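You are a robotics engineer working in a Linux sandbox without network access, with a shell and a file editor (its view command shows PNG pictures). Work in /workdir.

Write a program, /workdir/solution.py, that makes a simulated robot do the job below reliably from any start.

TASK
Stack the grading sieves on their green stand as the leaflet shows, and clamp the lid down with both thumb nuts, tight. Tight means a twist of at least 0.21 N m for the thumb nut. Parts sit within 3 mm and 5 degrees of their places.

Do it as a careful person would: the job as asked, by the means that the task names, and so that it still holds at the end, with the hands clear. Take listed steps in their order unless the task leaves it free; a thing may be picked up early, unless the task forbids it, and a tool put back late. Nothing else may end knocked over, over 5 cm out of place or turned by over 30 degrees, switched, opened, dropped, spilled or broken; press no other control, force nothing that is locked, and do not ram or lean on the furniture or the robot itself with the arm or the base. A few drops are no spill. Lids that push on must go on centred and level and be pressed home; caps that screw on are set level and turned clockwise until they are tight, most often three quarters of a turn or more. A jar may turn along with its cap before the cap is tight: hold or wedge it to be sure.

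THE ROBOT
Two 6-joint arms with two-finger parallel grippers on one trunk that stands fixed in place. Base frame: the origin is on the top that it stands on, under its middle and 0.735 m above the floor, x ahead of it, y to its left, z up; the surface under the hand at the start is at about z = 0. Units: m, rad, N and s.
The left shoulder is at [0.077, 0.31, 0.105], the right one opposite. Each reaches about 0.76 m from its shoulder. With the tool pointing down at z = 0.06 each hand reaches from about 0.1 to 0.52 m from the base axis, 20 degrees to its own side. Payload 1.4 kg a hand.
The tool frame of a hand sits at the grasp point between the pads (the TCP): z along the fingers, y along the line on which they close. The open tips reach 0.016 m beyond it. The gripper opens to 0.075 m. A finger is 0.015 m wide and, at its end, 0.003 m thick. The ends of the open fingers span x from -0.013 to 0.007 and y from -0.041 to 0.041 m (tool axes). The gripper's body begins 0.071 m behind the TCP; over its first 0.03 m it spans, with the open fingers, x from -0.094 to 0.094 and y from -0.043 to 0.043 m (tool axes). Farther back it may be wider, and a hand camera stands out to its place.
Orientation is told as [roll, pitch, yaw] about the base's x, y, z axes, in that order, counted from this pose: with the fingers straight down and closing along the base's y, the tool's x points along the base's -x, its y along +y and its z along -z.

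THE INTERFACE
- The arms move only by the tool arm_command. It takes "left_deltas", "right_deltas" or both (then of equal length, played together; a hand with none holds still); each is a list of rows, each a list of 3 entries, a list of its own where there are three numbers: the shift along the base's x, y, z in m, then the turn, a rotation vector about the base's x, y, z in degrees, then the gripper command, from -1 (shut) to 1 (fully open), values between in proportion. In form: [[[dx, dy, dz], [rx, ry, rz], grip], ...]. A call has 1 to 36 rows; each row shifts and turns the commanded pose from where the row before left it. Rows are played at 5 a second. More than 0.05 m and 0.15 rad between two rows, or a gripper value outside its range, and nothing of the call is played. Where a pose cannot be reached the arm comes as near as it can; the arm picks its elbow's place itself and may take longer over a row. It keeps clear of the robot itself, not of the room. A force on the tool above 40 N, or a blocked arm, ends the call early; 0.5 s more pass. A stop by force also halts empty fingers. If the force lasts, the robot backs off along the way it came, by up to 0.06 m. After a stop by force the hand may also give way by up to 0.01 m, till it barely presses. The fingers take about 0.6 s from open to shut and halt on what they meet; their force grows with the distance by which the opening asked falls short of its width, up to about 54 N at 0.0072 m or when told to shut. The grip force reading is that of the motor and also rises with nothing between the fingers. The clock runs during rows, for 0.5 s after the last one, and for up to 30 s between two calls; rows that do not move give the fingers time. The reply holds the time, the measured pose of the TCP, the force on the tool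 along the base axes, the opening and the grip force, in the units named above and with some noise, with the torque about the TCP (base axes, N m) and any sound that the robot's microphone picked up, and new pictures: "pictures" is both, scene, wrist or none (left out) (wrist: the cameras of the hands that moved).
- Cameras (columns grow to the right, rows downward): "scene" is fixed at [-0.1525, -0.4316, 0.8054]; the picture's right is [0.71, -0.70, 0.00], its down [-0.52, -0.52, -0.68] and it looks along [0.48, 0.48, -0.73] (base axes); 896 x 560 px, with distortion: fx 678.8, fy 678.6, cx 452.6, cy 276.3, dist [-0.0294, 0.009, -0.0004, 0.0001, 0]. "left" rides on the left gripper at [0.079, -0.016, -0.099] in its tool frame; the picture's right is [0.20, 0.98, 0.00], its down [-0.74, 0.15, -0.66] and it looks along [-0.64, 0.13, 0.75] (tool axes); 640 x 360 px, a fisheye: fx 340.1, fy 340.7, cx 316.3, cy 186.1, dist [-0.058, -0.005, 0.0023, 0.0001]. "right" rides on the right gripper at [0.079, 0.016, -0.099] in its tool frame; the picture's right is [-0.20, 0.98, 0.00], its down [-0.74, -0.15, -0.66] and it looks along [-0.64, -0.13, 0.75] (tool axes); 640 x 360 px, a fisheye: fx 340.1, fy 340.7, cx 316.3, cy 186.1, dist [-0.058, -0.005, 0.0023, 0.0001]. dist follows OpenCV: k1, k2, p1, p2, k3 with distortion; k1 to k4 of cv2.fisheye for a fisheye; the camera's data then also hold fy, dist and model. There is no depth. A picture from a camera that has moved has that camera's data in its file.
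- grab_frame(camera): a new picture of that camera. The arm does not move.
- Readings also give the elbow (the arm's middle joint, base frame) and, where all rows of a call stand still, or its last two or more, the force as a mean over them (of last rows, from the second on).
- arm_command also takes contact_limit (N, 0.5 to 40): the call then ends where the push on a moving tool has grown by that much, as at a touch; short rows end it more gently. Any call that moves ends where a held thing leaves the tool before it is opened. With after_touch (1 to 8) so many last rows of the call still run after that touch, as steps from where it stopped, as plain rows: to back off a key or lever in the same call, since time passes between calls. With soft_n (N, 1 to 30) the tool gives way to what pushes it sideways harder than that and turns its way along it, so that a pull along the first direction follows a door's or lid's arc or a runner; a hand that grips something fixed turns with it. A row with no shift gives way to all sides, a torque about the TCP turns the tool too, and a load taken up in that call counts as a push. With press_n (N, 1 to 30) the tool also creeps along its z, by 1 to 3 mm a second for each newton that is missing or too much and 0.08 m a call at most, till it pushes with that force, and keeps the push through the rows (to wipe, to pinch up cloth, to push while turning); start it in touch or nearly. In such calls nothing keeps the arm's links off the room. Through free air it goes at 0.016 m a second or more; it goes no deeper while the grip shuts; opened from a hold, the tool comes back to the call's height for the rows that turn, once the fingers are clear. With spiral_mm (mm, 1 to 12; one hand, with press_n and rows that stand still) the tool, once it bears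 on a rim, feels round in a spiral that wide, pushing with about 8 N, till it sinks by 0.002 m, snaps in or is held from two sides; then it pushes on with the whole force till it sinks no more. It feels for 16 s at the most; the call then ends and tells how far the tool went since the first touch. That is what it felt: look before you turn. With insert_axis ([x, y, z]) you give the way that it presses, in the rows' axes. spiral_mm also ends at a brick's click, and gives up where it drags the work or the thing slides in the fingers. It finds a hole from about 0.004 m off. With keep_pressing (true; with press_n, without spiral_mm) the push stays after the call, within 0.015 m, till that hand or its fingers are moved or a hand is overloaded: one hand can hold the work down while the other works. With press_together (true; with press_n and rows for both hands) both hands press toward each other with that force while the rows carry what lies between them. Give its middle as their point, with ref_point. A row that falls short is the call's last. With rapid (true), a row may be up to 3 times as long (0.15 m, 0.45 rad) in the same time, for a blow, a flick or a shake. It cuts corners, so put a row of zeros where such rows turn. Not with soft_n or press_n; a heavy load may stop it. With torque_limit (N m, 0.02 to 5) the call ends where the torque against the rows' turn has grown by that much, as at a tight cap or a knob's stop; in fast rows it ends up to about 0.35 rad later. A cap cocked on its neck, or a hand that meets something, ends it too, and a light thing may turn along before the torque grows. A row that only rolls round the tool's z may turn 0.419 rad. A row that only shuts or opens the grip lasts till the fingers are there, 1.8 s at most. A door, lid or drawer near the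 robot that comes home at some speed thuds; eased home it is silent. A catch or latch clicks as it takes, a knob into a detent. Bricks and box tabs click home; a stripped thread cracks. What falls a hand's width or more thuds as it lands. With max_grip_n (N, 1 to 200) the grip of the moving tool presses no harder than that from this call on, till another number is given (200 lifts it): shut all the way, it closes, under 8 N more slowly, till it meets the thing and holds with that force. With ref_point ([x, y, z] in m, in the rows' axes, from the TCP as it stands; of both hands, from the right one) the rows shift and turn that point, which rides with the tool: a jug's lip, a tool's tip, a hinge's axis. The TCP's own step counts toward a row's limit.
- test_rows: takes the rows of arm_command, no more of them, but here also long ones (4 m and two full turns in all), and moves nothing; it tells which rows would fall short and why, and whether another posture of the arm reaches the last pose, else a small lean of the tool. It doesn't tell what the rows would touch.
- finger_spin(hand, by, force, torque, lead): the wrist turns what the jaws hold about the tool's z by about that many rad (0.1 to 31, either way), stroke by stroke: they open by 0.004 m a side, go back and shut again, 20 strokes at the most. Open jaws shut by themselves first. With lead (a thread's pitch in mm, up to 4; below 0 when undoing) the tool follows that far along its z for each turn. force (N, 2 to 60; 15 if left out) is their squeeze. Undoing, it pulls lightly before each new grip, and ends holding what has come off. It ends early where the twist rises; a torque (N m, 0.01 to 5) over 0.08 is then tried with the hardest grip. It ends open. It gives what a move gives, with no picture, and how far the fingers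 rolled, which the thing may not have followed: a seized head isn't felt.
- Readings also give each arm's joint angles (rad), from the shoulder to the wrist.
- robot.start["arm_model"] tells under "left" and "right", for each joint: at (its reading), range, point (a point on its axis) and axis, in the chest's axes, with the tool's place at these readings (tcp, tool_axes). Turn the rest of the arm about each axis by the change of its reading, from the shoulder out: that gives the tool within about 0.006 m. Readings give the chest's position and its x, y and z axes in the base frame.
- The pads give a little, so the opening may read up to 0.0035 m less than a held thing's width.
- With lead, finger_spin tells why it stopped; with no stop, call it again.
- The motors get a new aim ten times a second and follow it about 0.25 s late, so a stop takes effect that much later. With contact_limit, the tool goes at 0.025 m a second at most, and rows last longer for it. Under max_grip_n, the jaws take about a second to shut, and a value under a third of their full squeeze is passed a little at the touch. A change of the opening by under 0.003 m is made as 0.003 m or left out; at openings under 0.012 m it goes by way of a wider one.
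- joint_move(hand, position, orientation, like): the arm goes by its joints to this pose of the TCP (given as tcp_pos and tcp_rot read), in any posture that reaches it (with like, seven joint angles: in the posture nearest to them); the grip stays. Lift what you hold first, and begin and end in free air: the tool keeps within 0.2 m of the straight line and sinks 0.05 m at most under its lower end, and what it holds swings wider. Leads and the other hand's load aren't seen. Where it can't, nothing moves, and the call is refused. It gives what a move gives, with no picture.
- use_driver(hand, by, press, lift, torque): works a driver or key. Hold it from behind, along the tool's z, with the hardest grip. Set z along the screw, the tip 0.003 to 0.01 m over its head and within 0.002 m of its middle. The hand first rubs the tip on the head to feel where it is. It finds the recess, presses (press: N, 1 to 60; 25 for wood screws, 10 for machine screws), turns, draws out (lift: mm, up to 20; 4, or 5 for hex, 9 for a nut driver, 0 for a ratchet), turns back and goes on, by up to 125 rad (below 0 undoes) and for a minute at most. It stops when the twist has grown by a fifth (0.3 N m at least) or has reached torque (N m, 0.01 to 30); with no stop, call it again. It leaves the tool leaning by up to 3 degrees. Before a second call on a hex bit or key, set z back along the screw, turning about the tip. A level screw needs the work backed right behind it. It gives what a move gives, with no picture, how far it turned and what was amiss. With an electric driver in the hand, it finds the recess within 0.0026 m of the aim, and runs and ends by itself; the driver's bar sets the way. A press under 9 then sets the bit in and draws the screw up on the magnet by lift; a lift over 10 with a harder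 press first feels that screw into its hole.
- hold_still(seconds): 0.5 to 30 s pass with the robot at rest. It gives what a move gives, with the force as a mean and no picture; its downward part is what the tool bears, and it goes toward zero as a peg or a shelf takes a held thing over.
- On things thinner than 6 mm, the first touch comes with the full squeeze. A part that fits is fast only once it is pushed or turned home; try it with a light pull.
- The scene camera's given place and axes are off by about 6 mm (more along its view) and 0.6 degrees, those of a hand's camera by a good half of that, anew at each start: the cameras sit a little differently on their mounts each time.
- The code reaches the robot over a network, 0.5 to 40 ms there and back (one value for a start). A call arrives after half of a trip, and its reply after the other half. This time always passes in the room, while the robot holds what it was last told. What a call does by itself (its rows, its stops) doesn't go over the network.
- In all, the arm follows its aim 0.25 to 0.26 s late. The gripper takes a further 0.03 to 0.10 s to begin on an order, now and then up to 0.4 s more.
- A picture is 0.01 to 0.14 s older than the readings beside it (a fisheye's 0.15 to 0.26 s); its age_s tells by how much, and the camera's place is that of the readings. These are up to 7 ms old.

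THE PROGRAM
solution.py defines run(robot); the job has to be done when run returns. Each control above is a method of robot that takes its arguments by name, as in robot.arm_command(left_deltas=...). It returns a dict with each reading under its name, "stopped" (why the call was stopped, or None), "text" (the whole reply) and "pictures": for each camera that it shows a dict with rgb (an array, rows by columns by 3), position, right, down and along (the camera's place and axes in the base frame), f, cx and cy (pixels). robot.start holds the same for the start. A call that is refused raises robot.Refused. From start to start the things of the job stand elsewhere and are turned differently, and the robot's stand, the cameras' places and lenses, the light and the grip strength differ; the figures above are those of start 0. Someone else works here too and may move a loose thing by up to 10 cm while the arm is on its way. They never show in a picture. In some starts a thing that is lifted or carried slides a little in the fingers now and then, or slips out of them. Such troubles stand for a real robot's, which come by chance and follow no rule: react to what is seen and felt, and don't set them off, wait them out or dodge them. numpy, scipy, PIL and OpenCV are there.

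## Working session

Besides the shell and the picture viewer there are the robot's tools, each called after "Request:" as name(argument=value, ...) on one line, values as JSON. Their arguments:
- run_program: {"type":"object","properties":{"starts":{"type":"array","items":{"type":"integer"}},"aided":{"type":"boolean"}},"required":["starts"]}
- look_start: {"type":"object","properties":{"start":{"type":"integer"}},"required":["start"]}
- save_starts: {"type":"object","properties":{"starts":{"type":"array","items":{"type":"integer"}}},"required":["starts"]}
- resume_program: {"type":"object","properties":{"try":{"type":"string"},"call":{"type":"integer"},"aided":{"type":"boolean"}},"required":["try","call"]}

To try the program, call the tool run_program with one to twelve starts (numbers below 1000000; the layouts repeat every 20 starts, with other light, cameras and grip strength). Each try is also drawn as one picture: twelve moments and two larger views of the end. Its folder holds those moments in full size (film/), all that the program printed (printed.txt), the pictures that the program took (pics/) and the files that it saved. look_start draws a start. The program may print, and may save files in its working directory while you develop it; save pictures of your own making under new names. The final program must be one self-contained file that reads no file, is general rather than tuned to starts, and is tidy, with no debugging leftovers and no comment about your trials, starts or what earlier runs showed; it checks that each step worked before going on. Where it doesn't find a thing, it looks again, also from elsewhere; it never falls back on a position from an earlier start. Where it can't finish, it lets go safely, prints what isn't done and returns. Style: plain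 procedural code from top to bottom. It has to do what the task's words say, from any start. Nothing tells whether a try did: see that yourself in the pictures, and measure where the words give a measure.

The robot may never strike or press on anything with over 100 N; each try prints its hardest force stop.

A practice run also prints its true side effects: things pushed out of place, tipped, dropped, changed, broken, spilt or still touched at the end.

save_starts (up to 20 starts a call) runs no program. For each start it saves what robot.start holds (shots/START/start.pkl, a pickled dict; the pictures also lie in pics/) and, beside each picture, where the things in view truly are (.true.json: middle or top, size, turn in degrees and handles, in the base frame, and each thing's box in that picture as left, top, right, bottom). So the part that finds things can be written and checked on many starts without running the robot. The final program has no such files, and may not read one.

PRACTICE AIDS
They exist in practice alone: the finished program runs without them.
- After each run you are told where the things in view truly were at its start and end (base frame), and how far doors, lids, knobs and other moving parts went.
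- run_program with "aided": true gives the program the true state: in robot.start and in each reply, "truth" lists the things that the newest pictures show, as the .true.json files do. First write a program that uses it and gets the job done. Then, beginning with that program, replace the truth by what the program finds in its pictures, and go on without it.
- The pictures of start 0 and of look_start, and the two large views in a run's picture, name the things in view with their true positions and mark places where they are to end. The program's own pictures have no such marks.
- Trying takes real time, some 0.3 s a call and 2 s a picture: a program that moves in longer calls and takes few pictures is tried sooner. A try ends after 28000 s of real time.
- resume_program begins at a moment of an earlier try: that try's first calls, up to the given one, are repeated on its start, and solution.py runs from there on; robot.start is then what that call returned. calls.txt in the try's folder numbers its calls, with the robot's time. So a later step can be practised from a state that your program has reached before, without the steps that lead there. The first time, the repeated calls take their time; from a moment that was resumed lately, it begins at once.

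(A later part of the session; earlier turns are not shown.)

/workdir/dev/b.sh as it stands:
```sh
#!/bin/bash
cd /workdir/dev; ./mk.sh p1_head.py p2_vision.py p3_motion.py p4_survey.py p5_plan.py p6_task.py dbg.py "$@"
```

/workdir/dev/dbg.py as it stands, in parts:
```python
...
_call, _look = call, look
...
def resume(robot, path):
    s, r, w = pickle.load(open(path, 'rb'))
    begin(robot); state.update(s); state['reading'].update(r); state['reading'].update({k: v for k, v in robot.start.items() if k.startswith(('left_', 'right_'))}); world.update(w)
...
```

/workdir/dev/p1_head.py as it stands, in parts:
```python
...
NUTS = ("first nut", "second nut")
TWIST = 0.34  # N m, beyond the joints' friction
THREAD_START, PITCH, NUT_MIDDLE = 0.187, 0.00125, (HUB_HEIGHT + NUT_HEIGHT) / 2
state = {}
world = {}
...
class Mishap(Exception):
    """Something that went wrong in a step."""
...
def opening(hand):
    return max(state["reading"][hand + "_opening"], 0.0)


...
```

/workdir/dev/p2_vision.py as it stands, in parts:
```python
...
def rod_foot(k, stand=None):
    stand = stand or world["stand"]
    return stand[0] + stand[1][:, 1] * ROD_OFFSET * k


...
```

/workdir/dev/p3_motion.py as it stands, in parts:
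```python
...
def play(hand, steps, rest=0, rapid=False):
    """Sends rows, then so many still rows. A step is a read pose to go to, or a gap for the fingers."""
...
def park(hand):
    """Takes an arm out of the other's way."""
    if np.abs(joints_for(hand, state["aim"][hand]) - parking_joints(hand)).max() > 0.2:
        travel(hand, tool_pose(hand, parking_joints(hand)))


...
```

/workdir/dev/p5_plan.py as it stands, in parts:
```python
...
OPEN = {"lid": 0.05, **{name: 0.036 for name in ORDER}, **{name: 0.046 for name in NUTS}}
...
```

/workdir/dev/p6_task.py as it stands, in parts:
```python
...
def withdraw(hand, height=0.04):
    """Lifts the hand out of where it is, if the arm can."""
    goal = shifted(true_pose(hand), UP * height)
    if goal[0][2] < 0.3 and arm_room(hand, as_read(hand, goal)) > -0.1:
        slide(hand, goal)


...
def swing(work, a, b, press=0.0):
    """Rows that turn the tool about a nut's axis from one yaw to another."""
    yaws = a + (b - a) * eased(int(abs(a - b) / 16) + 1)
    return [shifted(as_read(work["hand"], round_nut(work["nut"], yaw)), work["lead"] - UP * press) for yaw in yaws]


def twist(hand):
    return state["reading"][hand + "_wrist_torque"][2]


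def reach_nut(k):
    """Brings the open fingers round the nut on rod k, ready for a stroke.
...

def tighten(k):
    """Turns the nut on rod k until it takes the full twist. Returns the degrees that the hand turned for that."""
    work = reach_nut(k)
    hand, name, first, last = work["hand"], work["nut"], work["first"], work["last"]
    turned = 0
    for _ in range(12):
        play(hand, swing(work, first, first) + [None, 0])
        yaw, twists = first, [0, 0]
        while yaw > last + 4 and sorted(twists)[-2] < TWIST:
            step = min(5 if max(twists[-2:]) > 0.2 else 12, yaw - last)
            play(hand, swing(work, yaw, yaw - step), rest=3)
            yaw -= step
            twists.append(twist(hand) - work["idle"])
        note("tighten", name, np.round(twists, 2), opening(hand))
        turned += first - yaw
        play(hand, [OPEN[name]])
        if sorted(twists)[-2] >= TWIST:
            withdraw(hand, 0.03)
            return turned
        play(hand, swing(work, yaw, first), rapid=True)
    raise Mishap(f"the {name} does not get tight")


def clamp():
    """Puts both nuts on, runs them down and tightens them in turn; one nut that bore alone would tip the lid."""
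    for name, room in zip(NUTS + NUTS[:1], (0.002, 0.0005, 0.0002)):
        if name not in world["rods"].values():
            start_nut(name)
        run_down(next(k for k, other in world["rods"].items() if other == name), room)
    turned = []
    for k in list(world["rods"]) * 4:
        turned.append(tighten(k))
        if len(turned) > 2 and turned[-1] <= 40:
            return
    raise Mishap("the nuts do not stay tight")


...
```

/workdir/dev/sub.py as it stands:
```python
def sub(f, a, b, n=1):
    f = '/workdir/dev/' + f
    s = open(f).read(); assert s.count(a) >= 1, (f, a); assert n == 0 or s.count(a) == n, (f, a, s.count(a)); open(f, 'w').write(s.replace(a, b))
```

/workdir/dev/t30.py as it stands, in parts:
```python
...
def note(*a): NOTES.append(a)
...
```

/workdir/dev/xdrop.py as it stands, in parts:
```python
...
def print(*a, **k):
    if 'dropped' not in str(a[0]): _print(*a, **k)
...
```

```bash
cd /workdir/dev; tail -3 ../runs/033_start402/calls.txt; cat > xtw.py <<'EOF'
import sys
def nut_truth(hand, k):
    r = _call('grab_frame', camera=hand)
    for t in r.get('truth', []):
        if 'nut' in t['name'] and abs(t['centre'][1] - rod_foot(k)[1]) < 0.04: return t
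def curve(k, total, limit):
    work = reach_nut(k)
    hand, name, first, last = work["hand"], work["nut"], work["first"], work["last"]
    print('!', k, name, hand, first, last, work['idle'], nut_truth(hand, k))
    done = 0
    while done < total:
        play(hand, swing(work, first, first) + [None, 0]); yaw = first; out = []; top = 0
        while yaw > last + 4 and top < limit and done < total:
            play(hand, swing(work, yaw, yaw - 5), rest=3); yaw -= 5; done += 5
            tw = twist(hand) - work['idle']; top = max(top, tw); F = state['reading'][hand + '_contact_force']
            t = nut_truth(hand, k)
            out.append('%d:%.0f:%.2f' % (yaw, t['yaw'] if t else 999, tw))
        print('!', *out)
        play(hand, [OPEN[name]]); t = nut_truth(hand, k); print('! let go', t and (t['yaw'], t['foot_top_z']))
        if top >= limit: break
        play(hand, swing(work, yaw, first), rapid=True)
    withdraw(hand, 0.03)
def _run(robot):
    resume(robot, '/workdir/runs/033_start402/end.pkl')
    curve(1, 140, 0.75)
    curve(-1, 60, 0.75)
    curve(1, 60, 1.2)
    park('left')
EOF
./b.sh xtw.py
```

```text
688 1028.8 s arm_command
689 1030.0 s arm_command
690 1037.7 s arm_command
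```

Request:
resume_program(try="033_start402", call=690, aided=true)

```text
start 402: the program ran to its end; ended at 1120 s after 93 calls; force stops 0; side effects: none; picture: runs/036_start402/film.png
truly, at the start (base frame, m): catch pan middle [0.231, -0.124, 0.03], turned -90.0 degrees; fine sieve middle [0.348, 0.376, 0.03], turned -95.0 degrees; medium sieve middle [0.24, -0.263, 0.03], turned 142.0 degrees; coarse sieve middle [0.231, 0.216, 0.03], turned -90.0 degrees; clamp lid middle [0.391, -0.159, 0.03], turned -78.0 degrees; thumb nut middle [0.23, 0.132, 0.018], turned -145.0 degrees; thumb nut middle [0.491, 0.232, 0.009], turned -175.0 degrees; sieve leaflet middle [0.571, -0.107, 0.133], turned -89.0 degrees; sieve stand middle [0.341, 0.046, 0.101], turned -90.0 degrees; sieve work board middle [0.301, 0.046, 0.005], turned -90.0 degrees
truly, at the end (base frame, m): catch pan middle [0.342, 0.046, 0.048], turned -52.0 degrees; fine sieve middle [0.342, 0.047, 0.082], turned -158.0 degrees; medium sieve middle [0.342, 0.046, 0.116], turned -104.0 degrees; coarse sieve middle [0.341, 0.046, 0.15], turned -173.0 degrees; clamp lid middle [0.341, 0.045, 0.183], turned -90.0 degrees; thumb nut middle [0.341, -0.024, 0.189], turned -55.0 degrees; thumb nut middle [0.341, 0.116, 0.189], turned 147.0 degrees
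c579 ! 1 second nut left 28.269184944668417 -91.73081505533159 0.006666666666666668 {'name': 'thumb nut', 'centre': [0.341, 0.116, 0.189], 'size': [0.03, 0.03, 0.018], 'yaw': 154.0, 'tilt': 0, 'foot_top_z': [0.18, 0.198]}
c585 ! 23:154:0.20 18:153:0.29 13:151:0.32 8:147:0.59 3:147:0.90
c586 ! let go (147.0, [0.18, 0.198])
c592 ! -1 first nut left 2.0105990493741217 -102.98940095062588 0.03 {'name': 'thumb nut', 'centre': [0.341, -0.024, 0.189], 'size': [0.03, 0.03, 0.018], 'yaw': -54.0, 'tilt': 0, 'foot_top_z': [0.18, 0.198]}
c605 ! -2:-54:0.29 -7:-54:0.33 -12:-54:0.50 -17:-54:0.59 -22:-54:0.61 -27:-54:0.47 -32:-54:0.36 -37:-54:0.31 -42:-54:0.56 -47:-54:0.67 -52:-55:0.59 -57:-55:0.56
c606 ! let go (-55.0, [0.18, 0.198])
c613 ! 1 second nut left 28.269184944668417 -91.73081505533159 0.006666666666666668 {'name': 'thumb nut', 'centre': [0.341, 0.116, 0.189], 'size': [0.03, 0.03, 0.018], 'yaw': 147.0, 'tilt': 0, 'foot_top_z': [0.18, 0.198]}
c626 ! 23:147:0.53 18:147:0.37 13:147:0.35 8:147:0.60 3:147:0.83 -1:147:0.77 -6:147:0.59 -11:147:0.40 -16:147:0.34 -21:147:0.47 -26:147:0.87 -31:147:0.73
c627 ! let go (147.0, [0.18, 0.198])
c630 ! calls 630 looks 3 real 216 s
```

```bash
cd /workdir/dev && cat > e2.py <<'EOF'
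from sub import sub
s=open('p6_task.py').read()
a=s.index('def tighten(k):'); b=s.index('def clamp():')
s=s[:a]+'''def screwed_home(twists):
    """Whether the twists, read every few degrees, show a nut that is home: it takes the full twist or the pads slip round it."""
    return sum(value >= FULL_TWIST for value in twists) >= 2 or sum(value >= FIRM_TWIST for value in twists) >= 10


def tighten(k):
    """Turns the nut on rod k until it is home. Returns the degrees that the hand turned before the nut was firm."""
    work = reach_nut(k)
    hand, name, first, last = work["hand"], work["nut"], work["first"], work["last"]
    slack, twists = 0, [0]
    for _ in range(12):
        play(hand, swing(work, first, first) + [None, 0])
        yaw = first
        while yaw > last + 4 and not screwed_home(twists):
            step = min(5 if max(twists[-2:]) > 0.2 else 12, yaw - last)
            play(hand, swing(work, yaw, yaw - step), rest=3)
            yaw -= step
            slack += step * (max(twists) < FIRM_TWIST)
            twists.append(twist(hand) - work["idle"])
        note("tighten", name, np.round(twists, 2), opening(hand))
        play(hand, [OPEN[name]])
        if screwed_home(twists):
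            withdraw(hand, 0.03)
            print(f"The {name} took a twist of {sorted(twists)[-2]:.2f} N m.")
            return slack
        play(hand, swing(work, yaw, first), rapid=True)
    raise Mishap(f"the {name} does not get tight")


'''+s[b:]
open('p6_task.py','w').write(s)
sub('p6_task.py','''    turned = []
    for k in list(world["rods"]) * 4:
        turned.append(tighten(k))
        if len(turned) > 2 and turned[-1] <= 40:
            return
''','''    for count, k in enumerate(list(world["rods"]) * 4):
        if tighten(k) <= 40 and count >= 2:
            return
''')
sub('p1_head.py','TWIST = 0.34  # N m, beyond the joints\' friction','FIRM_TWIST, FULL_TWIST = 0.34, 0.5  # N m; well above the 0.21 asked for, since the joints\' friction blurs the reading')
EOF
python3 e2.py; grep -n "TWIST" p[1-6]_*.py | grep -v old; cat > xchk.py <<'EOF'
exec(open('/workdir/dev/xtw.py').read().split('def curve')[0])
_clamp = clamp
def clamp():
    _clamp()
    out = []
    for k in (1, -1):
        work = reach_nut(k); hand, name, first = work["hand"], work["nut"], work["first"]
        a = nut_truth(hand, k)
        play(hand, swing(work, first, first) + [None, 0]); tw = []
        for i in range(4):
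            play(hand, swing(work, first - 9 * i, first - 9 * i - 9), rest=3); tw.append(round(twist(hand) - work['idle'], 2))
        play(hand, [OPEN[name]]); b = nut_truth(hand, k); withdraw(hand, 0.03)
        out.append((k, a and a['yaw'], b and b['yaw'], [float(t) for t in tw]))
    print('! further', *out)
EOF
./b.sh xchk.py
```

```text
p1_head.py:35:FIRM_TWIST, FULL_TWIST = 0.34, 0.5  # N m; well above the 0.21 asked for, since the joints' friction blurs the reading
p6_task.py:395:    return sum(value >= FULL_TWIST for value in twists) >= 2 or sum(value >= FIRM_TWIST for value in twists) >= 10
p6_task.py:410:            slack += step * (max(twists) < FIRM_TWIST)
```

Request:
run_program(starts=[452,453,454,455,456,457,458,459], aided=true)

```text
start 452: the program ran to its end; ended at 778 s after 534 calls; force stops 0; side effects: none; picture: runs/037_start452/film.png
truly, at the start (base frame, m): catch pan middle [0.231, 0.026, 0.03], turned -90.0 degrees; fine sieve middle [0.404, 0.519, 0.03], turned 138.0 degrees; medium sieve middle [0.269, -0.202, 0.03], turned -63.0 degrees; coarse sieve middle [0.229, 0.466, 0.03], turned 75.0 degrees; clamp lid middle [0.391, -0.009, 0.03], turned -78.0 degrees; thumb nut middle [0.358, 0.394, 0.018], turned 2.0 degrees; thumb nut middle [0.461, 0.355, 0.01], turned 28.0 degrees; sieve work board middle [0.301, 0.196, 0.005], turned -90.0 degrees; sieve stand middle [0.341, 0.196, 0.101], turned -90.0 degrees; sieve leaflet middle [0.573, 0.075, 0.133], turned -91.0 degrees
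truly, at the end (base frame, m): catch pan middle [0.342, 0.196, 0.048], turned -61.0 degrees; fine sieve middle [0.342, 0.195, 0.082], turned 13.0 degrees; medium sieve middle [0.342, 0.195, 0.116], turned -15.0 degrees; coarse sieve middle [0.341, 0.195, 0.15], turned -29.0 degrees; clamp lid middle [0.341, 0.196, 0.183], turned -90.0 degrees; thumb nut middle [0.341, 0.266, 0.189], turned -37.0 degrees; thumb nut middle [0.341, 0.126, 0.189], turned -50.0 degrees; sieve work board middle [0.301, 0.196, 0.005], turned -90.0 degrees; sieve stand middle [0.341, 0.196, 0.101], turned -90.0 degrees
c200 Trying again: the first nut is not where it was.
c444 ! further (1, -37.0, -37.0, [0.1, 0.49, 0.59, 0.32]) (-1, -49.0, -50.0, [0.59, 0.68, 0.21, 0.48])
c445 The grader is stacked and both nuts are tight.
c445 ! calls 445 looks 83 real 1417 s

start 453: the program ran to its end; ended at 837 s after 572 calls; force stops 0; side effects: none; picture: runs/037_start453/film.png
truly, at the start (base frame, m): catch pan middle [0.281, 0.026, 0.03], turned -90.0 degrees; fine sieve middle [0.41, 0.505, 0.03], turned 101.0 degrees; medium sieve middle [0.289, -0.17, 0.03], turned -122.0 degrees; coarse sieve middle [0.347, 0.354, 0.03], turned -88.0 degrees; clamp lid middle [0.441, -0.009, 0.03], turned -78.0 degrees; thumb nut middle [0.294, 0.124, 0.018], turned -121.0 degrees; thumb nut middle [0.518, 0.359, 0.015], turned -91.0 degrees; sieve work board middle [0.351, 0.196, 0.005], turned -90.0 degrees; sieve stand middle [0.391, 0.196, 0.101], turned -90.0 degrees; sieve leaflet middle [0.62, -0.002, 0.133], turned -89.0 degrees
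truly, at the end (base frame, m): catch pan middle [0.392, 0.196, 0.048], turned -80.0 degrees; fine sieve middle [0.391, 0.197, 0.082], turned 30.0 degrees; medium sieve middle [0.391, 0.197, 0.116], turned -85.0 degrees; coarse sieve middle [0.39, 0.197, 0.15], turned -79.0 degrees; clamp lid middle [0.391, 0.197, 0.183], turned -90.0 degrees; thumb nut middle [0.39, 0.126, 0.189], turned 126.0 degrees; thumb nut middle [0.391, 0.266, 0.189], turned 115.0 degrees; sieve work board middle [0.351, 0.196, 0.005], turned -90.0 degrees; sieve stand middle [0.391, 0.196, 0.101], turned -90.0 degrees
c475 ! further (1, 115.0, 115.0, [0.22, 0.66, 0.51, 0.21]) (-1, 126.0, 126.0, [0.53, 0.51, 0.24, 0.42])
c476 The grader is stacked and both nuts are tight.
c476 ! calls 476 looks 90 real 1382 s

start 454: the program ran to its end; ended at 776 s after 526 calls; force stops 0; side effects: none; picture: runs/037_start454/film.png
truly, at the start (base frame, m): catch pan middle [0.281, -0.074, 0.03], turned -90.0 degrees; fine sieve middle [0.366, 0.436, 0.03], turned -30.0 degrees; medium sieve middle [0.266, -0.246, 0.03], turned -107.0 degrees; coarse sieve middle [0.281, 0.266, 0.03], turned -90.0 degrees; clamp lid middle [0.441, -0.109, 0.03], turned -78.0 degrees; thumb nut middle [0.366, 0.333, 0.018], turned 51.0 degrees; thumb nut middle [0.497, 0.266, 0.018], turned 80.0 degrees; sieve stand middle [0.391, 0.096, 0.101], turned -90.0 degrees; sieve work board middle [0.351, 0.096, 0.005], turned -90.0 degrees; sieve leaflet middle [0.616, -0.024, 0.133], turned -90.0 degrees
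truly, at the end (base frame, m): catch pan middle [0.392, 0.096, 0.048], turned -71.0 degrees; fine sieve middle [0.393, 0.096, 0.082], turned -92.0 degrees; medium sieve middle [0.393, 0.095, 0.116], turned -25.0 degrees; coarse sieve middle [0.391, 0.095, 0.15], turned -151.0 degrees; clamp lid middle [0.391, 0.096, 0.183], turned -91.0 degrees; thumb nut middle [0.391, 0.166, 0.189], turned -3.0 degrees; thumb nut middle [0.391, 0.026, 0.189], turned 22.0 degrees
c436 ! further (1, 6.0, -3.0, [0.34, 0.29, 0.51, 0.67]) (-1, 22.0, 22.0, [0.55, 0.6, 0.39, 0.39])
c437 The grader is stacked and both nuts are tight.
c437 ! calls 437 looks 83 real 1278 s

start 455: the program ran to its end; ended at 849 s after 584 calls; force stops 0; side effects: none; picture: runs/037_start455/film.png
truly, at the start (base frame, m): catch pan middle [0.231, -0.024, 0.03], turned -90.0 degrees; fine sieve middle [0.396, 0.502, 0.03], turned 169.0 degrees; medium sieve middle [0.236, -0.2, 0.03], turned 171.0 degrees; coarse sieve middle [0.233, 0.332, 0.03], turned 120.0 degrees; clamp lid middle [0.391, -0.059, 0.03], turned -78.0 degrees; thumb nut middle [0.247, 0.438, 0.018], turned 172.0 degrees; thumb nut middle [0.376, 0.301, 0.018], turned -90.0 degrees; sieve leaflet middle [0.574, 0.021, 0.133], turned -91.0 degrees; sieve work board middle [0.301, 0.146, 0.005], turned -90.0 degrees; sieve stand middle [0.341, 0.146, 0.101], turned -90.0 degrees
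truly, at the end (base frame, m): catch pan middle [0.342, 0.146, 0.048], turned -51.0 degrees; fine sieve middle [0.342, 0.146, 0.082], turned 98.0 degrees; medium sieve middle [0.343, 0.146, 0.116], turned 151.0 degrees; coarse sieve middle [0.342, 0.147, 0.15], turned 115.0 degrees; clamp lid middle [0.342, 0.146, 0.183], turned -90.0 degrees; thumb nut middle [0.342, 0.216, 0.189], turned 131.0 degrees; thumb nut middle [0.341, 0.076, 0.189], turned 167.0 degrees; sieve work board middle [0.301, 0.146, 0.005], turned -90.0 degrees; sieve stand middle [0.341, 0.146, 0.101], turned -90.0 degrees
c90 Trying again: the medium is not where it was.
c490 ! further (1, 131.0, 131.0, [0.49, 0.34, 0.75, 0.19]) (-1, 168.0, 167.0, [0.4, 0.41, 0.6, 0.55])
c491 The grader is stacked and both nuts are tight.
c491 ! calls 491 looks 87 real 1419 s

start 456: the program ran to its end; ended at 932 s after 628 calls; force stops 0; side effects: none; picture: runs/037_start456/film.png
truly, at the start (base frame, m): catch pan middle [0.281, -0.024, 0.03], turned -90.0 degrees; fine sieve middle [0.424, 0.472, 0.03], turned 78.0 degrees; medium sieve middle [0.346, -0.164, 0.03], turned -90.0 degrees; coarse sieve middle [0.281, 0.316, 0.03], turned -90.0 degrees; clamp lid middle [0.441, -0.059, 0.03], turned -78.0 degrees; thumb nut middle [0.292, 0.471, 0.018], turned -86.0 degrees; thumb nut middle [0.57, 0.314, 0.009], turned 75.0 degrees; sieve work board middle [0.351, 0.146, 0.005], turned -90.0 degrees; sieve stand middle [0.391, 0.146, 0.101], turned -90.0 degrees; sieve leaflet middle [0.624, 0.026, 0.133], turned -90.0 degrees
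truly, at the end (base frame, m): catch pan middle [0.392, 0.146, 0.048], turned -62.0 degrees; fine sieve middle [0.392, 0.146, 0.082], turned 5.0 degrees; medium sieve middle [0.392, 0.146, 0.116], turned -126.0 degrees; coarse sieve middle [0.391, 0.146, 0.15], turned -152.0 degrees; clamp lid middle [0.391, 0.145, 0.183], turned -90.0 degrees; thumb nut middle [0.391, 0.076, 0.189], turned 134.0 degrees; thumb nut middle [0.391, 0.216, 0.189], turned -135.0 degrees; sieve work board middle [0.351, 0.146, 0.005], turned -90.0 degrees; sieve stand middle [0.391, 0.146, 0.101], turned -90.0 degrees
c84 Trying again: the medium is not where it was.
c296 Trying again: the left arm did not get there (stopped in row 5 (left hand): the held thing left the tool; the commanded pose is now the measured one).
c324 Trying again: the left arm did not get there (stopped in row 5 (left hand): the held thing left the tool; the commanded pose is now the measured one).
c524 ! further (1, -135.0, -135.0, [0.08, 0.59, 0.66, 0.33]) (-1, 134.0, 134.0, [0.54, 0.47, 0.41, 0.55])
c525 The grader is stacked and both nuts are tight.
c525 ! calls 525 looks 95 real 1481 s

start 457: the program ran to its end; ended at 828 s after 559 calls; force stops 0; side effects: none; picture: runs/037_start457/film.png
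truly, at the start (base frame, m): catch pan middle [0.231, -0.124, 0.03], turned -90.0 degrees; fine sieve middle [0.358, 0.394, 0.03], turned -84.0 degrees; medium sieve middle [0.296, -0.264, 0.03], turned -90.0 degrees; coarse sieve middle [0.264, 0.227, 0.03], turned -122.0 degrees; clamp lid middle [0.391, -0.159, 0.03], turned -78.0 degrees; thumb nut middle [0.461, 0.245, 0.01], turned 48.0 degrees; thumb nut middle [0.441, 0.152, 0.018], turned 93.0 degrees; sieve stand middle [0.341, 0.046, 0.101], turned -90.0 degrees; sieve leaflet middle [0.572, -0.084, 0.133], turned -91.0 degrees; sieve work board middle [0.301, 0.046, 0.005], turned -90.0 degrees
truly, at the end (base frame, m): catch pan middle [0.342, 0.046, 0.048], turned -52.0 degrees; fine sieve middle [0.343, 0.046, 0.082], turned -149.0 degrees; medium sieve middle [0.343, 0.046, 0.116], turned 24.0 degrees; coarse sieve middle [0.342, 0.046, 0.15], turned -102.0 degrees; clamp lid middle [0.342, 0.046, 0.183], turned -90.0 degrees; thumb nut middle [0.341, 0.116, 0.189], turned 27.0 degrees; thumb nut middle [0.341, -0.024, 0.189], turned 22.0 degrees
c466 ! further (1, 27.0, 27.0, [0.44, 0.46, 0.68, 0.58]) (-1, 22.0, 22.0, [0.63, 0.29, 0.49, 0.73])
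c467 The grader is stacked and both nuts are tight.
c467 ! calls 467 looks 87 real 1466 s

start 458: the program ran to its end; ended at 822 s after 550 calls; force stops 0; side effects: none; picture: runs/037_start458/film.png
truly, at the start (base frame, m): catch pan middle [0.231, -0.124, 0.03], turned -90.0 degrees; fine sieve middle [0.256, 0.404, 0.03], turned -165.0 degrees; medium sieve middle [0.219, -0.269, 0.03], turned -165.0 degrees; coarse sieve middle [0.231, 0.216, 0.03], turned -90.0 degrees; clamp lid middle [0.391, -0.159, 0.03], turned -78.0 degrees; thumb nut middle [0.406, 0.378, 0.018], turned 24.0 degrees; thumb nut middle [0.461, 0.218, 0.01], turned 117.0 degrees; sieve stand middle [0.341, 0.046, 0.101], turned -90.0 degrees; sieve leaflet middle [0.566, -0.074, 0.133], turned -90.0 degrees; sieve work board middle [0.301, 0.046, 0.005], turned -90.0 degrees
truly, at the end (base frame, m): catch pan middle [0.342, 0.045, 0.048], turned -51.0 degrees; fine sieve middle [0.343, 0.045, 0.082], turned 13.0 degrees; medium sieve middle [0.343, 0.044, 0.116], turned -54.0 degrees; coarse sieve middle [0.342, 0.045, 0.15], turned -162.0 degrees; clamp lid middle [0.341, 0.045, 0.183], turned -90.0 degrees; thumb nut middle [0.341, 0.116, 0.189], turned -34.0 degrees; thumb nut middle [0.341, -0.024, 0.189], turned 25.0 degrees
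c456 ! further (1, -34.0, -34.0, [0.33, 0.6, 0.66, 0.55]) (-1, 26.0, 25.0, [0.55, 0.36, 0.48, 0.66])
c457 The grader is stacked and both nuts are tight.
c457 ! calls 457 looks 88 real 1430 s

start 459: the program ran to its end; ended at 766 s after 530 calls; force stops 0; side effects: none; picture: runs/037_start459/film.png
truly, at the start (base frame, m): catch pan middle [0.281, -0.074, 0.03], turned -90.0 degrees; fine sieve middle [0.295, 0.422, 0.03], turned -92.0 degrees; medium sieve middle [0.272, -0.252, 0.03], turned 20.0 degrees; coarse sieve middle [0.326, 0.287, 0.03], turned -128.0 degrees; clamp lid middle [0.441, -0.109, 0.03], turned -78.0 degrees; thumb nut middle [0.476, 0.38, 0.018], turned 126.0 degrees; thumb nut middle [0.458, 0.238, 0.018], turned -76.0 degrees; sieve leaflet middle [0.623, -0.015, 0.133], turned -92.0 degrees; sieve work board middle [0.351, 0.096, 0.005], turned -90.0 degrees; sieve stand middle [0.391, 0.096, 0.101], turned -90.0 degrees
truly, at the end (base frame, m): catch pan middle [0.392, 0.096, 0.048], turned -66.0 degrees; fine sieve middle [0.392, 0.096, 0.082], turned -164.0 degrees; medium sieve middle [0.391, 0.095, 0.116], turned 124.0 degrees; coarse sieve middle [0.391, 0.096, 0.15], turned -131.0 degrees; clamp lid middle [0.391, 0.096, 0.183], turned -91.0 degrees; thumb nut middle [0.391, 0.166, 0.189], turned 74.0 degrees; thumb nut middle [0.391, 0.026, 0.189], turned -97.0 degrees
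c441 ! further (1, 75.0, 74.0, [0.24, 0.51, 0.35, 0.25]) (-1, -97.0, -97.0, [0.2, 0.56, 0.41, 0.25])
c442 The grader is stacked and both nuts are tight.
c442 ! calls 442 looks 83 real 1316 s
```

```bash
cd /workdir; cat > dev/t43.py <<'EOF'
import glob,re,sys,numpy as np
for f in sorted(glob.glob('/workdir/runs/%s*/trace.txt'%sys.argv[1])):
    t=re.sub(r'\n +(?=[-0-9])',' ',open(f).read())
    out=[]
    for block in t.split('>> tighten')[1:]:
        m=re.findall(r'tighten (first|second) nut \[([^\]]*)\]',block)
        if m: out.append(m[-1][0][0]+' '+' '.join('%d'%round(float(v)*100) for v in m[-1][1].split()[1:]))
    print(f.split('/')[3][-3:],' | '.join(out), re.findall(r'sweep .*\] (\[.*\])',t))
EOF
python3 dev/t43.py 037
```

```text
452 f 3 5 4 4 5 10 19 21 18 28 36 42 27 43 44 36 16 24 46 50 53 37 24 4 28 50 | s 8 17 14 19 19 17 23 21 24 22 20 22 13 18 21 23 32 22 33 33 38 32 37 61 55 | f 57 51 ['[-0.03, 0.02, 0.03, -0.01]', '[0.03, -0.02, 0.04, 0.01]']
453 f 4 7 0 10 10 20 21 30 33 41 42 44 52 31 9 29 50 | s 13 15 18 17 19 18 23 24 26 19 16 21 24 25 25 29 26 31 30 40 38 31 17 25 47 45 47 65 43 32 27 25 53 | f 56 52 ['[0.03, 0.03, 0.04, 0.01]', '[0.01, 0.01, 0.03, 0.01]']
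454 f 4 5 2 8 7 4 2 4 1 2 2 10 22 22 27 27 26 38 50 46 55 | s 14 19 25 20 25 29 29 34 37 39 49 52 51 | f 56 53 ['[0.02, 0.01, 0.01, 0.01]', '[-0.01, 0.0, -0.01, 0.01]']
455 f 1 7 2 2 0 0 2 3 -2 0 3 0 6 2 8 15 31 37 42 49 47 62 65 | s 13 14 15 20 16 16 17 19 21 27 22 21 19 26 18 21 24 25 27 30 27 36 34 37 78 76 | f 19 67 74 ['[-0.04, 0.03, 0.01, 0.03]', '[-0.05, 0.03, 0.04, 0.01]']
456 f 37 47 46 75 81 | s 10 13 9 22 17 19 22 25 22 22 30 30 29 24 20 29 29 24 28 32 40 35 39 40 44 49 47 53 75 | f 47 32 26 48 62 53 ['[-0.03, -0.01, 0.04, 0.01]', '[-0.05, 0.0, -0.03, 0.02]']
457 f 4 7 2 1 6 8 7 21 29 23 18 32 41 52 55 | s 5 7 10 16 23 24 16 18 24 25 21 23 16 15 18 24 21 26 29 27 32 36 43 48 80 67 | f 40 42 20 49 68 73 ['[-0.02, 0.04, 0.02, 0.02]', '[0.03, 0.02, -0.01, 0.01]']
458 f 3 3 6 18 36 31 28 44 40 52 53 | s 9 8 9 4 13 19 9 18 21 19 16 19 28 25 31 31 38 49 74 72 | f 41 39 16 38 67 70 ['[0.0, 0.0, 0.01, 0.06]', '[0.01, -0.03, -0.01, 0.03]']
459 f 4 9 2 7 9 20 23 31 44 43 46 51 21 34 55 | s 16 20 24 22 28 36 28 35 43 47 52 62 | f 42 58 57 ['[0.0, 0.04, 0.03, 0.04]', '[-0.02, 0.04, 0.0, 0.04]']
```

```bash
cd /workdir/dev && cat > e3.py <<'EOF'
from sub import sub
sub('p6_task.py','''    for count, k in enumerate(list(world["rods"]) * 4):
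        if tighten(k) <= 40 and count >= 2:
            return
''','''    slacks = []
    for k in list(world["rods"]) * 4:
        slacks.append(tighten(k))
        if len(slacks) >= 4 and max(slacks[-2:]) <= 40:
            return
''')
sub('p6_task.py','for value in twists) >= 10','for value in twists) >= 12')
sub('p6_task.py','''"""Whether the twists, read every few degrees, show a nut that is home: it takes the full twist or the pads slip round it."""''','''"""Whether twists, read every few degrees, show a nut that is home: it takes the full twist or the pads slip on it."""''')
sub('p6_task.py','''"""Puts both nuts on, runs them down and tightens them in turn; one nut that bore alone would tip the lid."""''','''"""Puts both nuts on, runs them down and tightens them in turn till neither gives; one alone would tip the lid."""''')
sub('p1_head.py','0.34, 0.5  #','0.34, 0.6  #')
EOF
python3 e3.py; ./b.sh xchk.py
```

```text
(no output)
```

Request:
run_program(starts=[454,460,461,462,463,464,465,466], aided=true)

```text
start 454: the program ran to its end; ended at 818 s after 571 calls; force stops 0; side effects: none; picture: runs/038_start454/film.png
truly, at the start (base frame, m): catch pan middle [0.281, -0.074, 0.03], turned -90.0 degrees; fine sieve middle [0.366, 0.436, 0.03], turned -30.0 degrees; medium sieve middle [0.266, -0.246, 0.03], turned -107.0 degrees; coarse sieve middle [0.281, 0.266, 0.03], turned -90.0 degrees; clamp lid middle [0.441, -0.109, 0.03], turned -78.0 degrees; thumb nut middle [0.366, 0.333, 0.018], turned 51.0 degrees; thumb nut middle [0.497, 0.266, 0.018], turned 80.0 degrees; sieve stand middle [0.391, 0.096, 0.101], turned -90.0 degrees; sieve work board middle [0.351, 0.096, 0.005], turned -90.0 degrees; sieve leaflet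 middle [0.616, -0.024, 0.133], turned -90.0 degrees
truly, at the end (base frame, m): catch pan middle [0.392, 0.095, 0.048], turned -70.0 degrees; fine sieve middle [0.393, 0.096, 0.082], turned -103.0 degrees; medium sieve middle [0.393, 0.096, 0.116], turned -26.0 degrees; coarse sieve middle [0.392, 0.096, 0.15], turned -152.0 degrees; clamp lid middle [0.391, 0.096, 0.183], turned -91.0 degrees; thumb nut middle [0.391, 0.166, 0.189], turned 10.0 degrees; thumb nut middle [0.391, 0.026, 0.189], turned 34.0 degrees
c478 ! further (1, 10.0, 10.0, [0.13, 0.62, 0.56, 0.3]) (-1, 34.0, 34.0, [0.39, 0.35, 0.64, 0.62])
c479 The grader is stacked and both nuts are tight.
c479 ! calls 479 looks 86 real 1268 s

start 460: the program ran to its end; ended at 1062 s after 699 calls; force stops 0; side effects: none; picture: runs/038_start460/film.png
truly, at the start (base frame, m): catch pan middle [0.281, -0.074, 0.03], turned -90.0 degrees; fine sieve middle [0.303, 0.426, 0.03], turned 32.0 degrees; medium sieve middle [0.337, -0.286, 0.03], turned 20.0 degrees; coarse sieve middle [0.281, 0.266, 0.03], turned -90.0 degrees; clamp lid middle [0.441, -0.109, 0.03], turned -78.0 degrees; thumb nut middle [0.488, 0.386, 0.018], turned 18.0 degrees; thumb nut middle [0.389, 0.248, 0.018], turned -149.0 degrees; sieve work board middle [0.351, 0.096, 0.005], turned -90.0 degrees; sieve stand middle [0.391, 0.096, 0.101], turned -90.0 degrees; sieve leaflet middle [0.626, 0.029, 0.133], turned -89.0 degrees
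truly, at the end (base frame, m): catch pan middle [0.392, 0.096, 0.048], turned -62.0 degrees; fine sieve middle [0.392, 0.096, 0.082], turned -72.0 degrees; medium sieve middle [0.392, 0.095, 0.116], turned 23.0 degrees; coarse sieve middle [0.392, 0.096, 0.15], turned -164.0 degrees; clamp lid middle [0.391, 0.096, 0.183], turned -90.0 degrees; thumb nut middle [0.391, 0.166, 0.189], turned -39.0 degrees; thumb nut middle [0.391, 0.026, 0.189], turned -78.0 degrees
c203 Trying again: the left arm did not get there (stopped in row 8 (left hand): the held thing left the tool; the commanded pose is now the measured one).
c213 Trying again: the first nut is not where it was.
c587 ! further (1, -39.0, -39.0, [0.59, 0.56, 0.19, 0.42]) (-1, -78.0, -78.0, [0.19, 0.39, 0.67, 0.56])
c589 The grader is stacked and both nuts are tight.
c589 ! calls 589 looks 104 real 1679 s

start 461: the program ran to its end; ended at 934 s after 652 calls; force stops 0; side effects: none; picture: runs/038_start461/film.png
truly, at the start (base frame, m): catch pan middle [0.231, -0.024, 0.03], turned -90.0 degrees; fine sieve middle [0.251, 0.475, 0.03], turned 134.0 degrees; medium sieve middle [0.219, -0.218, 0.03], turned 130.0 degrees; coarse sieve middle [0.231, 0.316, 0.03], turned -90.0 degrees; clamp lid middle [0.391, -0.059, 0.03], turned -78.0 degrees; thumb nut middle [0.236, 0.17, 0.018], turned -46.0 degrees; thumb nut middle [0.459, 0.309, 0.014], turned 84.0 degrees; sieve stand middle [0.341, 0.146, 0.101], turned -90.0 degrees; sieve work board middle [0.301, 0.146, 0.005], turned -90.0 degrees; sieve leaflet middle [0.571, 0.015, 0.133], turned -90.0 degrees
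truly, at the end (base frame, m): catch pan middle [0.342, 0.146, 0.048], turned -62.0 degrees; fine sieve middle [0.341, 0.146, 0.082], turned -58.0 degrees; medium sieve middle [0.341, 0.146, 0.116], turned 81.0 degrees; coarse sieve middle [0.34, 0.147, 0.15], turned -98.0 degrees; clamp lid middle [0.34, 0.146, 0.183], turned -90.0 degrees; thumb nut middle [0.341, 0.076, 0.189], turned -127.0 degrees; thumb nut middle [0.341, 0.216, 0.189], turned 32.0 degrees; sieve work board middle [0.301, 0.146, 0.005], turned -90.0 degrees; sieve stand middle [0.341, 0.146, 0.101], turned -90.0 degrees
c111 Trying again: the hand met something on its way to the medium.
c547 ! further (1, 33.0, 32.0, [0.49, 0.25, 0.39, 0.55]) (-1, -126.0, -127.0, [0.17, 0.51, 0.52, 0.23])
c548 The grader is stacked and both nuts are tight.
c548 ! calls 548 looks 96 real 1489 s

start 462: the program ran to its end; ended at 930 s after 607 calls; force stops 0; side effects: none; picture: runs/038_start462/film.png
truly, at the start (base frame, m): catch pan middle [0.231, -0.124, 0.03], turned -90.0 degrees; fine sieve middle [0.348, 0.376, 0.03], turned -95.0 degrees; medium sieve middle [0.24, -0.263, 0.03], turned 142.0 degrees; coarse sieve middle [0.231, 0.216, 0.03], turned -90.0 degrees; clamp lid middle [0.391, -0.159, 0.03], turned -78.0 degrees; thumb nut middle [0.23, 0.132, 0.018], turned -145.0 degrees; thumb nut middle [0.491, 0.232, 0.009], turned -175.0 degrees; sieve leaflet middle [0.571, -0.107, 0.133], turned -89.0 degrees; sieve stand middle [0.341, 0.046, 0.101], turned -90.0 degrees; sieve work board middle [0.301, 0.046, 0.005], turned -90.0 degrees
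truly, at the end (base frame, m): catch pan middle [0.342, 0.046, 0.048], turned -27.0 degrees; fine sieve middle [0.342, 0.045, 0.082], turned -159.0 degrees; medium sieve middle [0.343, 0.046, 0.116], turned -106.0 degrees; coarse sieve middle [0.342, 0.046, 0.15], turned -173.0 degrees; clamp lid middle [0.342, 0.045, 0.183], turned -90.0 degrees; thumb nut middle [0.341, -0.024, 0.189], turned 113.0 degrees; thumb nut middle [0.341, 0.116, 0.189], turned 174.0 degrees
c508 ! further (1, 174.0, 174.0, [0.42, 0.34, 0.72, 0.14]) (-1, 113.0, 113.0, [0.59, 0.63, 0.5, 0.72])
c509 The grader is stacked and both nuts are tight.
c509 ! calls 509 looks 93 real 1533 s

start 463: the program ran to its end; ended at 887 s after 585 calls; force stops 0; side effects: none; picture: runs/038_start463/film.png
truly, at the start (base frame, m): catch pan middle [0.231, 0.026, 0.03], turned -90.0 degrees; fine sieve middle [0.381, 0.522, 0.03], turned 115.0 degrees; medium sieve middle [0.241, -0.105, 0.03], turned 95.0 degrees; coarse sieve middle [0.231, 0.366, 0.03], turned -90.0 degrees; clamp lid middle [0.36, -0.058, 0.03], turned 89.0 degrees; thumb nut middle [0.239, 0.485, 0.018], turned -177.0 degrees; thumb nut middle [0.425, 0.365, 0.018], turned 148.0 degrees; sieve work board middle [0.301, 0.196, 0.005], turned -90.0 degrees; sieve stand middle [0.341, 0.196, 0.101], turned -90.0 degrees
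truly, at the end (base frame, m): catch pan middle [0.342, 0.196, 0.048], turned -124.0 degrees; fine sieve middle [0.342, 0.196, 0.082], turned -28.0 degrees; medium sieve middle [0.341, 0.196, 0.116], turned 141.0 degrees; coarse sieve middle [0.341, 0.197, 0.15], turned -117.0 degrees; clamp lid middle [0.341, 0.197, 0.183], turned 90.0 degrees; thumb nut middle [0.341, 0.126, 0.189], turned 59.0 degrees; thumb nut middle [0.342, 0.266, 0.189], turned 132.0 degrees; sieve work board middle [0.301, 0.196, 0.005], turned -90.0 degrees; sieve stand middle [0.341, 0.196, 0.101], turned -90.0 degrees
c10 Trying again: the pan is not where it was.
c495 ! further (1, 132.0, 132.0, [0.31, 0.15, 0.32, 0.41]) (-1, 59.0, 59.0, [0.12, 0.48, 0.49, 0.19])
c496 The grader is stacked and both nuts are tight.
c496 ! calls 496 looks 83 real 1469 s

start 464: the program ran to its end; ended at 766 s after 527 calls; force stops 0; side effects: none; picture: runs/038_start464/film.png
truly, at the start (base frame, m): catch pan middle [0.231, 0.026, 0.03], turned -90.0 degrees; fine sieve middle [0.324, 0.563, 0.03], turned 55.0 degrees; medium sieve middle [0.257, -0.203, 0.03], turned 117.0 degrees; coarse sieve middle [0.231, 0.366, 0.03], turned -90.0 degrees; clamp lid middle [0.391, -0.009, 0.03], turned -78.0 degrees; thumb nut middle [0.439, 0.486, 0.018], turned 94.0 degrees; thumb nut middle [0.384, 0.324, 0.018], turned -34.0 degrees; sieve work board middle [0.301, 0.196, 0.005], turned -90.0 degrees; sieve stand middle [0.341, 0.196, 0.101], turned -90.0 degrees; sieve leaflet middle [0.57, 0.048, 0.133], turned -90.0 degrees
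truly, at the end (base frame, m): catch pan middle [0.342, 0.196, 0.048], turned -62.0 degrees; fine sieve middle [0.341, 0.196, 0.082], turned -27.0 degrees; medium sieve middle [0.341, 0.196, 0.116], turned 163.0 degrees; coarse sieve middle [0.34, 0.197, 0.15], turned -162.0 degrees; clamp lid middle [0.341, 0.196, 0.183], turned -90.0 degrees; thumb nut middle [0.341, 0.266, 0.189], turned 21.0 degrees; thumb nut middle [0.34, 0.126, 0.189], turned -81.0 degrees; sieve work board middle [0.301, 0.196, 0.005], turned -90.0 degrees; sieve stand middle [0.341, 0.196, 0.101], turned -90.0 degrees
c436 ! further (1, 21.0, 21.0, [0.35, 0.39, 0.79, 0.48]) (-1, -81.0, -81.0, [0.49, 0.64, 0.16, 0.34])
c437 The grader is stacked and both nuts are tight.
c437 ! calls 437 looks 82 real 1300 s

start 465: the program ran to its end; ended at 950 s after 634 calls; force stops 0; side effects: none; picture: runs/038_start465/film.png
truly, at the start (base frame, m): catch pan middle [0.231, -0.024, 0.03], turned -90.0 degrees; fine sieve middle [0.387, 0.463, 0.03], turned -170.0 degrees; medium sieve middle [0.21, -0.208, 0.03], turned 111.0 degrees; coarse sieve middle [0.231, 0.316, 0.03], turned -90.0 degrees; clamp lid middle [0.391, -0.059, 0.03], turned -78.0 degrees; thumb nut middle [0.342, 0.347, 0.018], turned -168.0 degrees; thumb nut middle [0.435, 0.198, 0.018], turned 103.0 degrees; sieve stand middle [0.341, 0.146, 0.101], turned -90.0 degrees; sieve work board middle [0.301, 0.146, 0.005], turned -90.0 degrees; sieve leaflet middle [0.574, 0.03, 0.133], turned -91.0 degrees
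truly, at the end (base frame, m): catch pan middle [0.342, 0.146, 0.048], turned -52.0 degrees; fine sieve middle [0.342, 0.146, 0.082], turned 129.0 degrees; medium sieve middle [0.342, 0.146, 0.116], turned 178.0 degrees; coarse sieve middle [0.341, 0.147, 0.15], turned -88.0 degrees; clamp lid middle [0.34, 0.146, 0.183], turned -90.0 degrees; thumb nut middle [0.34, 0.076, 0.189], turned 67.0 degrees; thumb nut middle [0.341, 0.216, 0.189], turned 58.0 degrees; sieve work board middle [0.301, 0.146, 0.005], turned -90.0 degrees; sieve stand middle [0.341, 0.146, 0.101], turned -90.0 degrees
c533 ! further (1, 58.0, 58.0, [0.69, 0.57, 0.2, 0.72]) (-1, 68.0, 67.0, [0.61, 0.42, 0.24, 0.65])
c534 The grader is stacked and both nuts are tight.
c534 ! calls 534 looks 93 real 1616 s

start 466: the program ran to its end; ended at 896 s after 647 calls; force stops 0; side effects: none; picture: runs/038_start466/film.png
truly, at the start (base frame, m): catch pan middle [0.287, -0.092, 0.03], turned 74.0 degrees; fine sieve middle [0.341, 0.42, 0.03], turned 40.0 degrees; medium sieve middle [0.287, -0.261, 0.03], turned 64.0 degrees; coarse sieve middle [0.324, 0.253, 0.03], turned -89.0 degrees; clamp lid middle [0.441, -0.109, 0.03], turned -78.0 degrees; thumb nut middle [0.453, 0.373, 0.018], turned 72.0 degrees; thumb nut middle [0.556, 0.266, 0.009], turned 62.0 degrees; sieve leaflet middle [0.625, -0.032, 0.133], turned -91.0 degrees; sieve work board middle [0.351, 0.096, 0.005], turned -90.0 degrees; sieve stand middle [0.391, 0.096, 0.101], turned -90.0 degrees
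truly, at the end (base frame, m): catch pan middle [0.392, 0.096, 0.048], turned 102.0 degrees; fine sieve middle [0.393, 0.096, 0.082], turned -34.0 degrees; medium sieve middle [0.393, 0.096, 0.116], turned 155.0 degrees; coarse sieve middle [0.392, 0.096, 0.15], turned -71.0 degrees; clamp lid middle [0.392, 0.097, 0.183], turned -91.0 degrees; thumb nut middle [0.391, 0.026, 0.189], turned -53.0 degrees; thumb nut middle [0.392, 0.166, 0.189], turned 34.0 degrees
c553 ! further (1, 34.0, 34.0, [0.4, 0.36, 0.75, 0.4]) (-1, -53.0, -53.0, [0.32, 0.34, 0.63, 0.44])
c554 The grader is stacked and both nuts are tight.
c554 ! calls 554 looks 87 real 1542 s
```

```bash
cd /workdir; grep -B7 -A12 "met something" runs/038_start461/trace.txt | sed 's/ sd .*|/ |/' | cut -c1-200; python3 dev/t43.py 038 | cut -c1-420
```

```text
   look19 c94 l ok d [-0.1 -0.5 -0.2] [ 0. -0. -0.] | fine [332.1 143.3  61. ] tilt 0.4
>> stack c94 t166.5 medium
>> find c94 t166.5 medium
   plan medium {rating: 1.05, hand: left, grip: [41.4 26.4 36.8]<yaw -60 tilt 150>, axes: <yaw -80 tilt 150>}
>> pick c94 t166.5 medium
   look20 c96 l ok d [-1.8  2.4 -3.9] [0.6 0.4 0.1] | medium [ 205.1 -220.6    8.7] tilt 1.7
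   look21 c100 l ok d [ 0.1 -1.2 -2. ] [ 0.  -0.2 -0.1] | medium [ 206.2 -219.     9.4] tilt 0.3
Trying again: the hand met something on its way to the medium.
>> recover c111 t190.3
>> stack c112 t192.1 medium
>> find c112 t192.1 medium
>> look_at c112 t192.1
   look22 c114 l ok d [ 0.7 -0.4 -0.8] [-0.1  0.   0. ] sd [0.8 1.2 0.7] board:64/0.88
   sieve medium 0.66 149 [ 206.8 -219.2    9. ]<yaw 0 tilt 0>
   plan medium {rating: 1.01, hand: left, grip: [29.8 38.9 36.8]<yaw -40 tilt 150>, axes: <yaw -90 tilt 150>}
>> pick c114 t195.6 medium
   look23 c116 l ok d [0.2 0.8 0.5] [-0.   0.   0.2] | medium [ 205.4 -219.2    8.8] tilt 0.6
   look24 c119 l ok d [ 0.4 -0.2 -0.7] [ 0. -0.  0.] | medium [ 205.1 -218.9    9.2] tilt 0.2
   look25 c128 l ok d [-0.1  0.1 -0. ] [ 0.  0. -0.] | medium [ 205.2 -214.4   65.6] tilt 1.1
   look26 c130 l ok d [-0.3 -0.2  0.4] [ 0.1 -0.   0. ] | medium [227.2 146.8 128.6] tilt 0.7
454 f 0 7 5 7 8 2 9 10 34 33 39 11 34 43 51 58 66 68 | s 8 12 13 21 21 12 19 20 18 21 29 21 25 21 20 26 27 28 34 35 41 47 48 53 56 38 24 33 67 72 | f 21 19 65 73 | s 41 60 72 ['[-0.01, -0.03, 0.0, -0.01]', '[-0.04, 0.01, 0.01, 0.01]']
460 f 3 4 2 -1 -2 0 1 7 3 2 6 10 18 28 35 53 60 44 23 20 16 54 67 | s 9 7 16 11 16 6 15 10 14 12 9 9 20 20 23 21 19 23 25 23 22 28 22 26 26 29 23 27 71 52 34 27 51 83 | f 32 37 44 61 52 38 38 31 55 71 | s 64 58 48 41 28 53 82 ['[-0.01, -0.01, 0.04, 0.03]', '[-0.02, 0.04, 0.02, 0.0]']
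461 f 8 -1 1 7 0 -1 -4 -3 -3 2 7 -1 18 22 25 31 47 46 52 51 53 33 21 31 42 49 46 33 16 26 43 53 54 35 | s 14 23 21 28 19 34 27 31 33 37 39 47 43 56 57 56 47 36 24 30 56 34 42 32 19 38 | f 30 53 68 61 | s 33 27 28 40 57 57 45 28 23 48 62 70 ['[0.02, 0.01, 0.01, 0.04]', '[-0.05, 0.0, 0.04, 0.0]']
462 f 1 3 2 6 0 3 7 1 6 0 6 0 7 9 15 22 6 22 30 59 53 65 69 | s 10 17 7 7 22 28 23 14 24 13 17 20 14 22 14 24 29 20 30 42 41 51 62 70 | f 52 52 31 41 48 68 56 48 37 33 61 | s 28 44 57 73 66 ['[-0.02, 0.07, 0.02, -0.01]', '[0.01, 0.03, 0.02, -0.02]']
463 f 2 5 3 5 4 1 5 5 7 9 19 33 33 38 47 57 53 43 33 10 29 48 56 33 36 21 20 36 42 36 37 | s 6 15 16 19 18 16 21 16 22 26 22 17 11 22 12 24 25 30 24 37 34 44 45 47 57 46 41 31 12 33 55 45 37 27 23 36 | f 27 57 56 44 36 24 35 51 52 48 33 14 30 47 53 55 36 | s 19 37 47 48 37 26 24 39 58 50 43 24 13 25 55 45 33 21 4 37 44 ['[-0.01, 0.02, 0.02, -0.01]', '[-0.04, -0.03, 0.03, 0.02]']
464 f 6 7 3 7 6 21 18 19 27 26 29 37 50 51 46 63 78 | s 20 17 20 35 17 18 15 13 30 28 26 29 25 22 22 24 26 30 34 41 35 32 38 37 64 83 | f 70 73 | s 24 31 81 78 ['[0.02, 0.02, -0.01, 0.02]', '[-0.01, 0.0, -0.02, 0.0]']
465 f 7 8 5 2 6 9 9 2 3 5 8 9 7 14 18 22 23 24 27 32 21 25 25 40 33 38 21 27 38 49 59 53 48 41 19 43 57 53 43 | s 11 20 18 24 25 23 26 23 24 25 17 24 28 33 21 25 23 13 24 13 26 27 28 36 35 44 44 51 57 62 84 | f 51 42 31 24 60 66 65 | s 68 46 48 18 34 63 ['[0.02, 0.0, 0.02, 0.02]', '[-0.02, 0.0, 0.0, 0.0]']
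466 f 1 3 2 3 3 6 6 20 20 29 42 47 54 39 32 10 37 53 54 53 40 39 22 32 47 54 | s 18 11 13 21 25 22 19 20 24 27 20 23 21 20 20 26 24 20 21 24 33 31 38 36 43 43 46 49 58 70 47 25 31 55 56 62 | f 20 41 48 57 52 43 22 34 55 54 42 39 15 38 49 | s 17 74 60 ['[-0.02, 0.03, 0.04, 0.01]', '[0.0, -0.02, 0.04, 0.0]']
```

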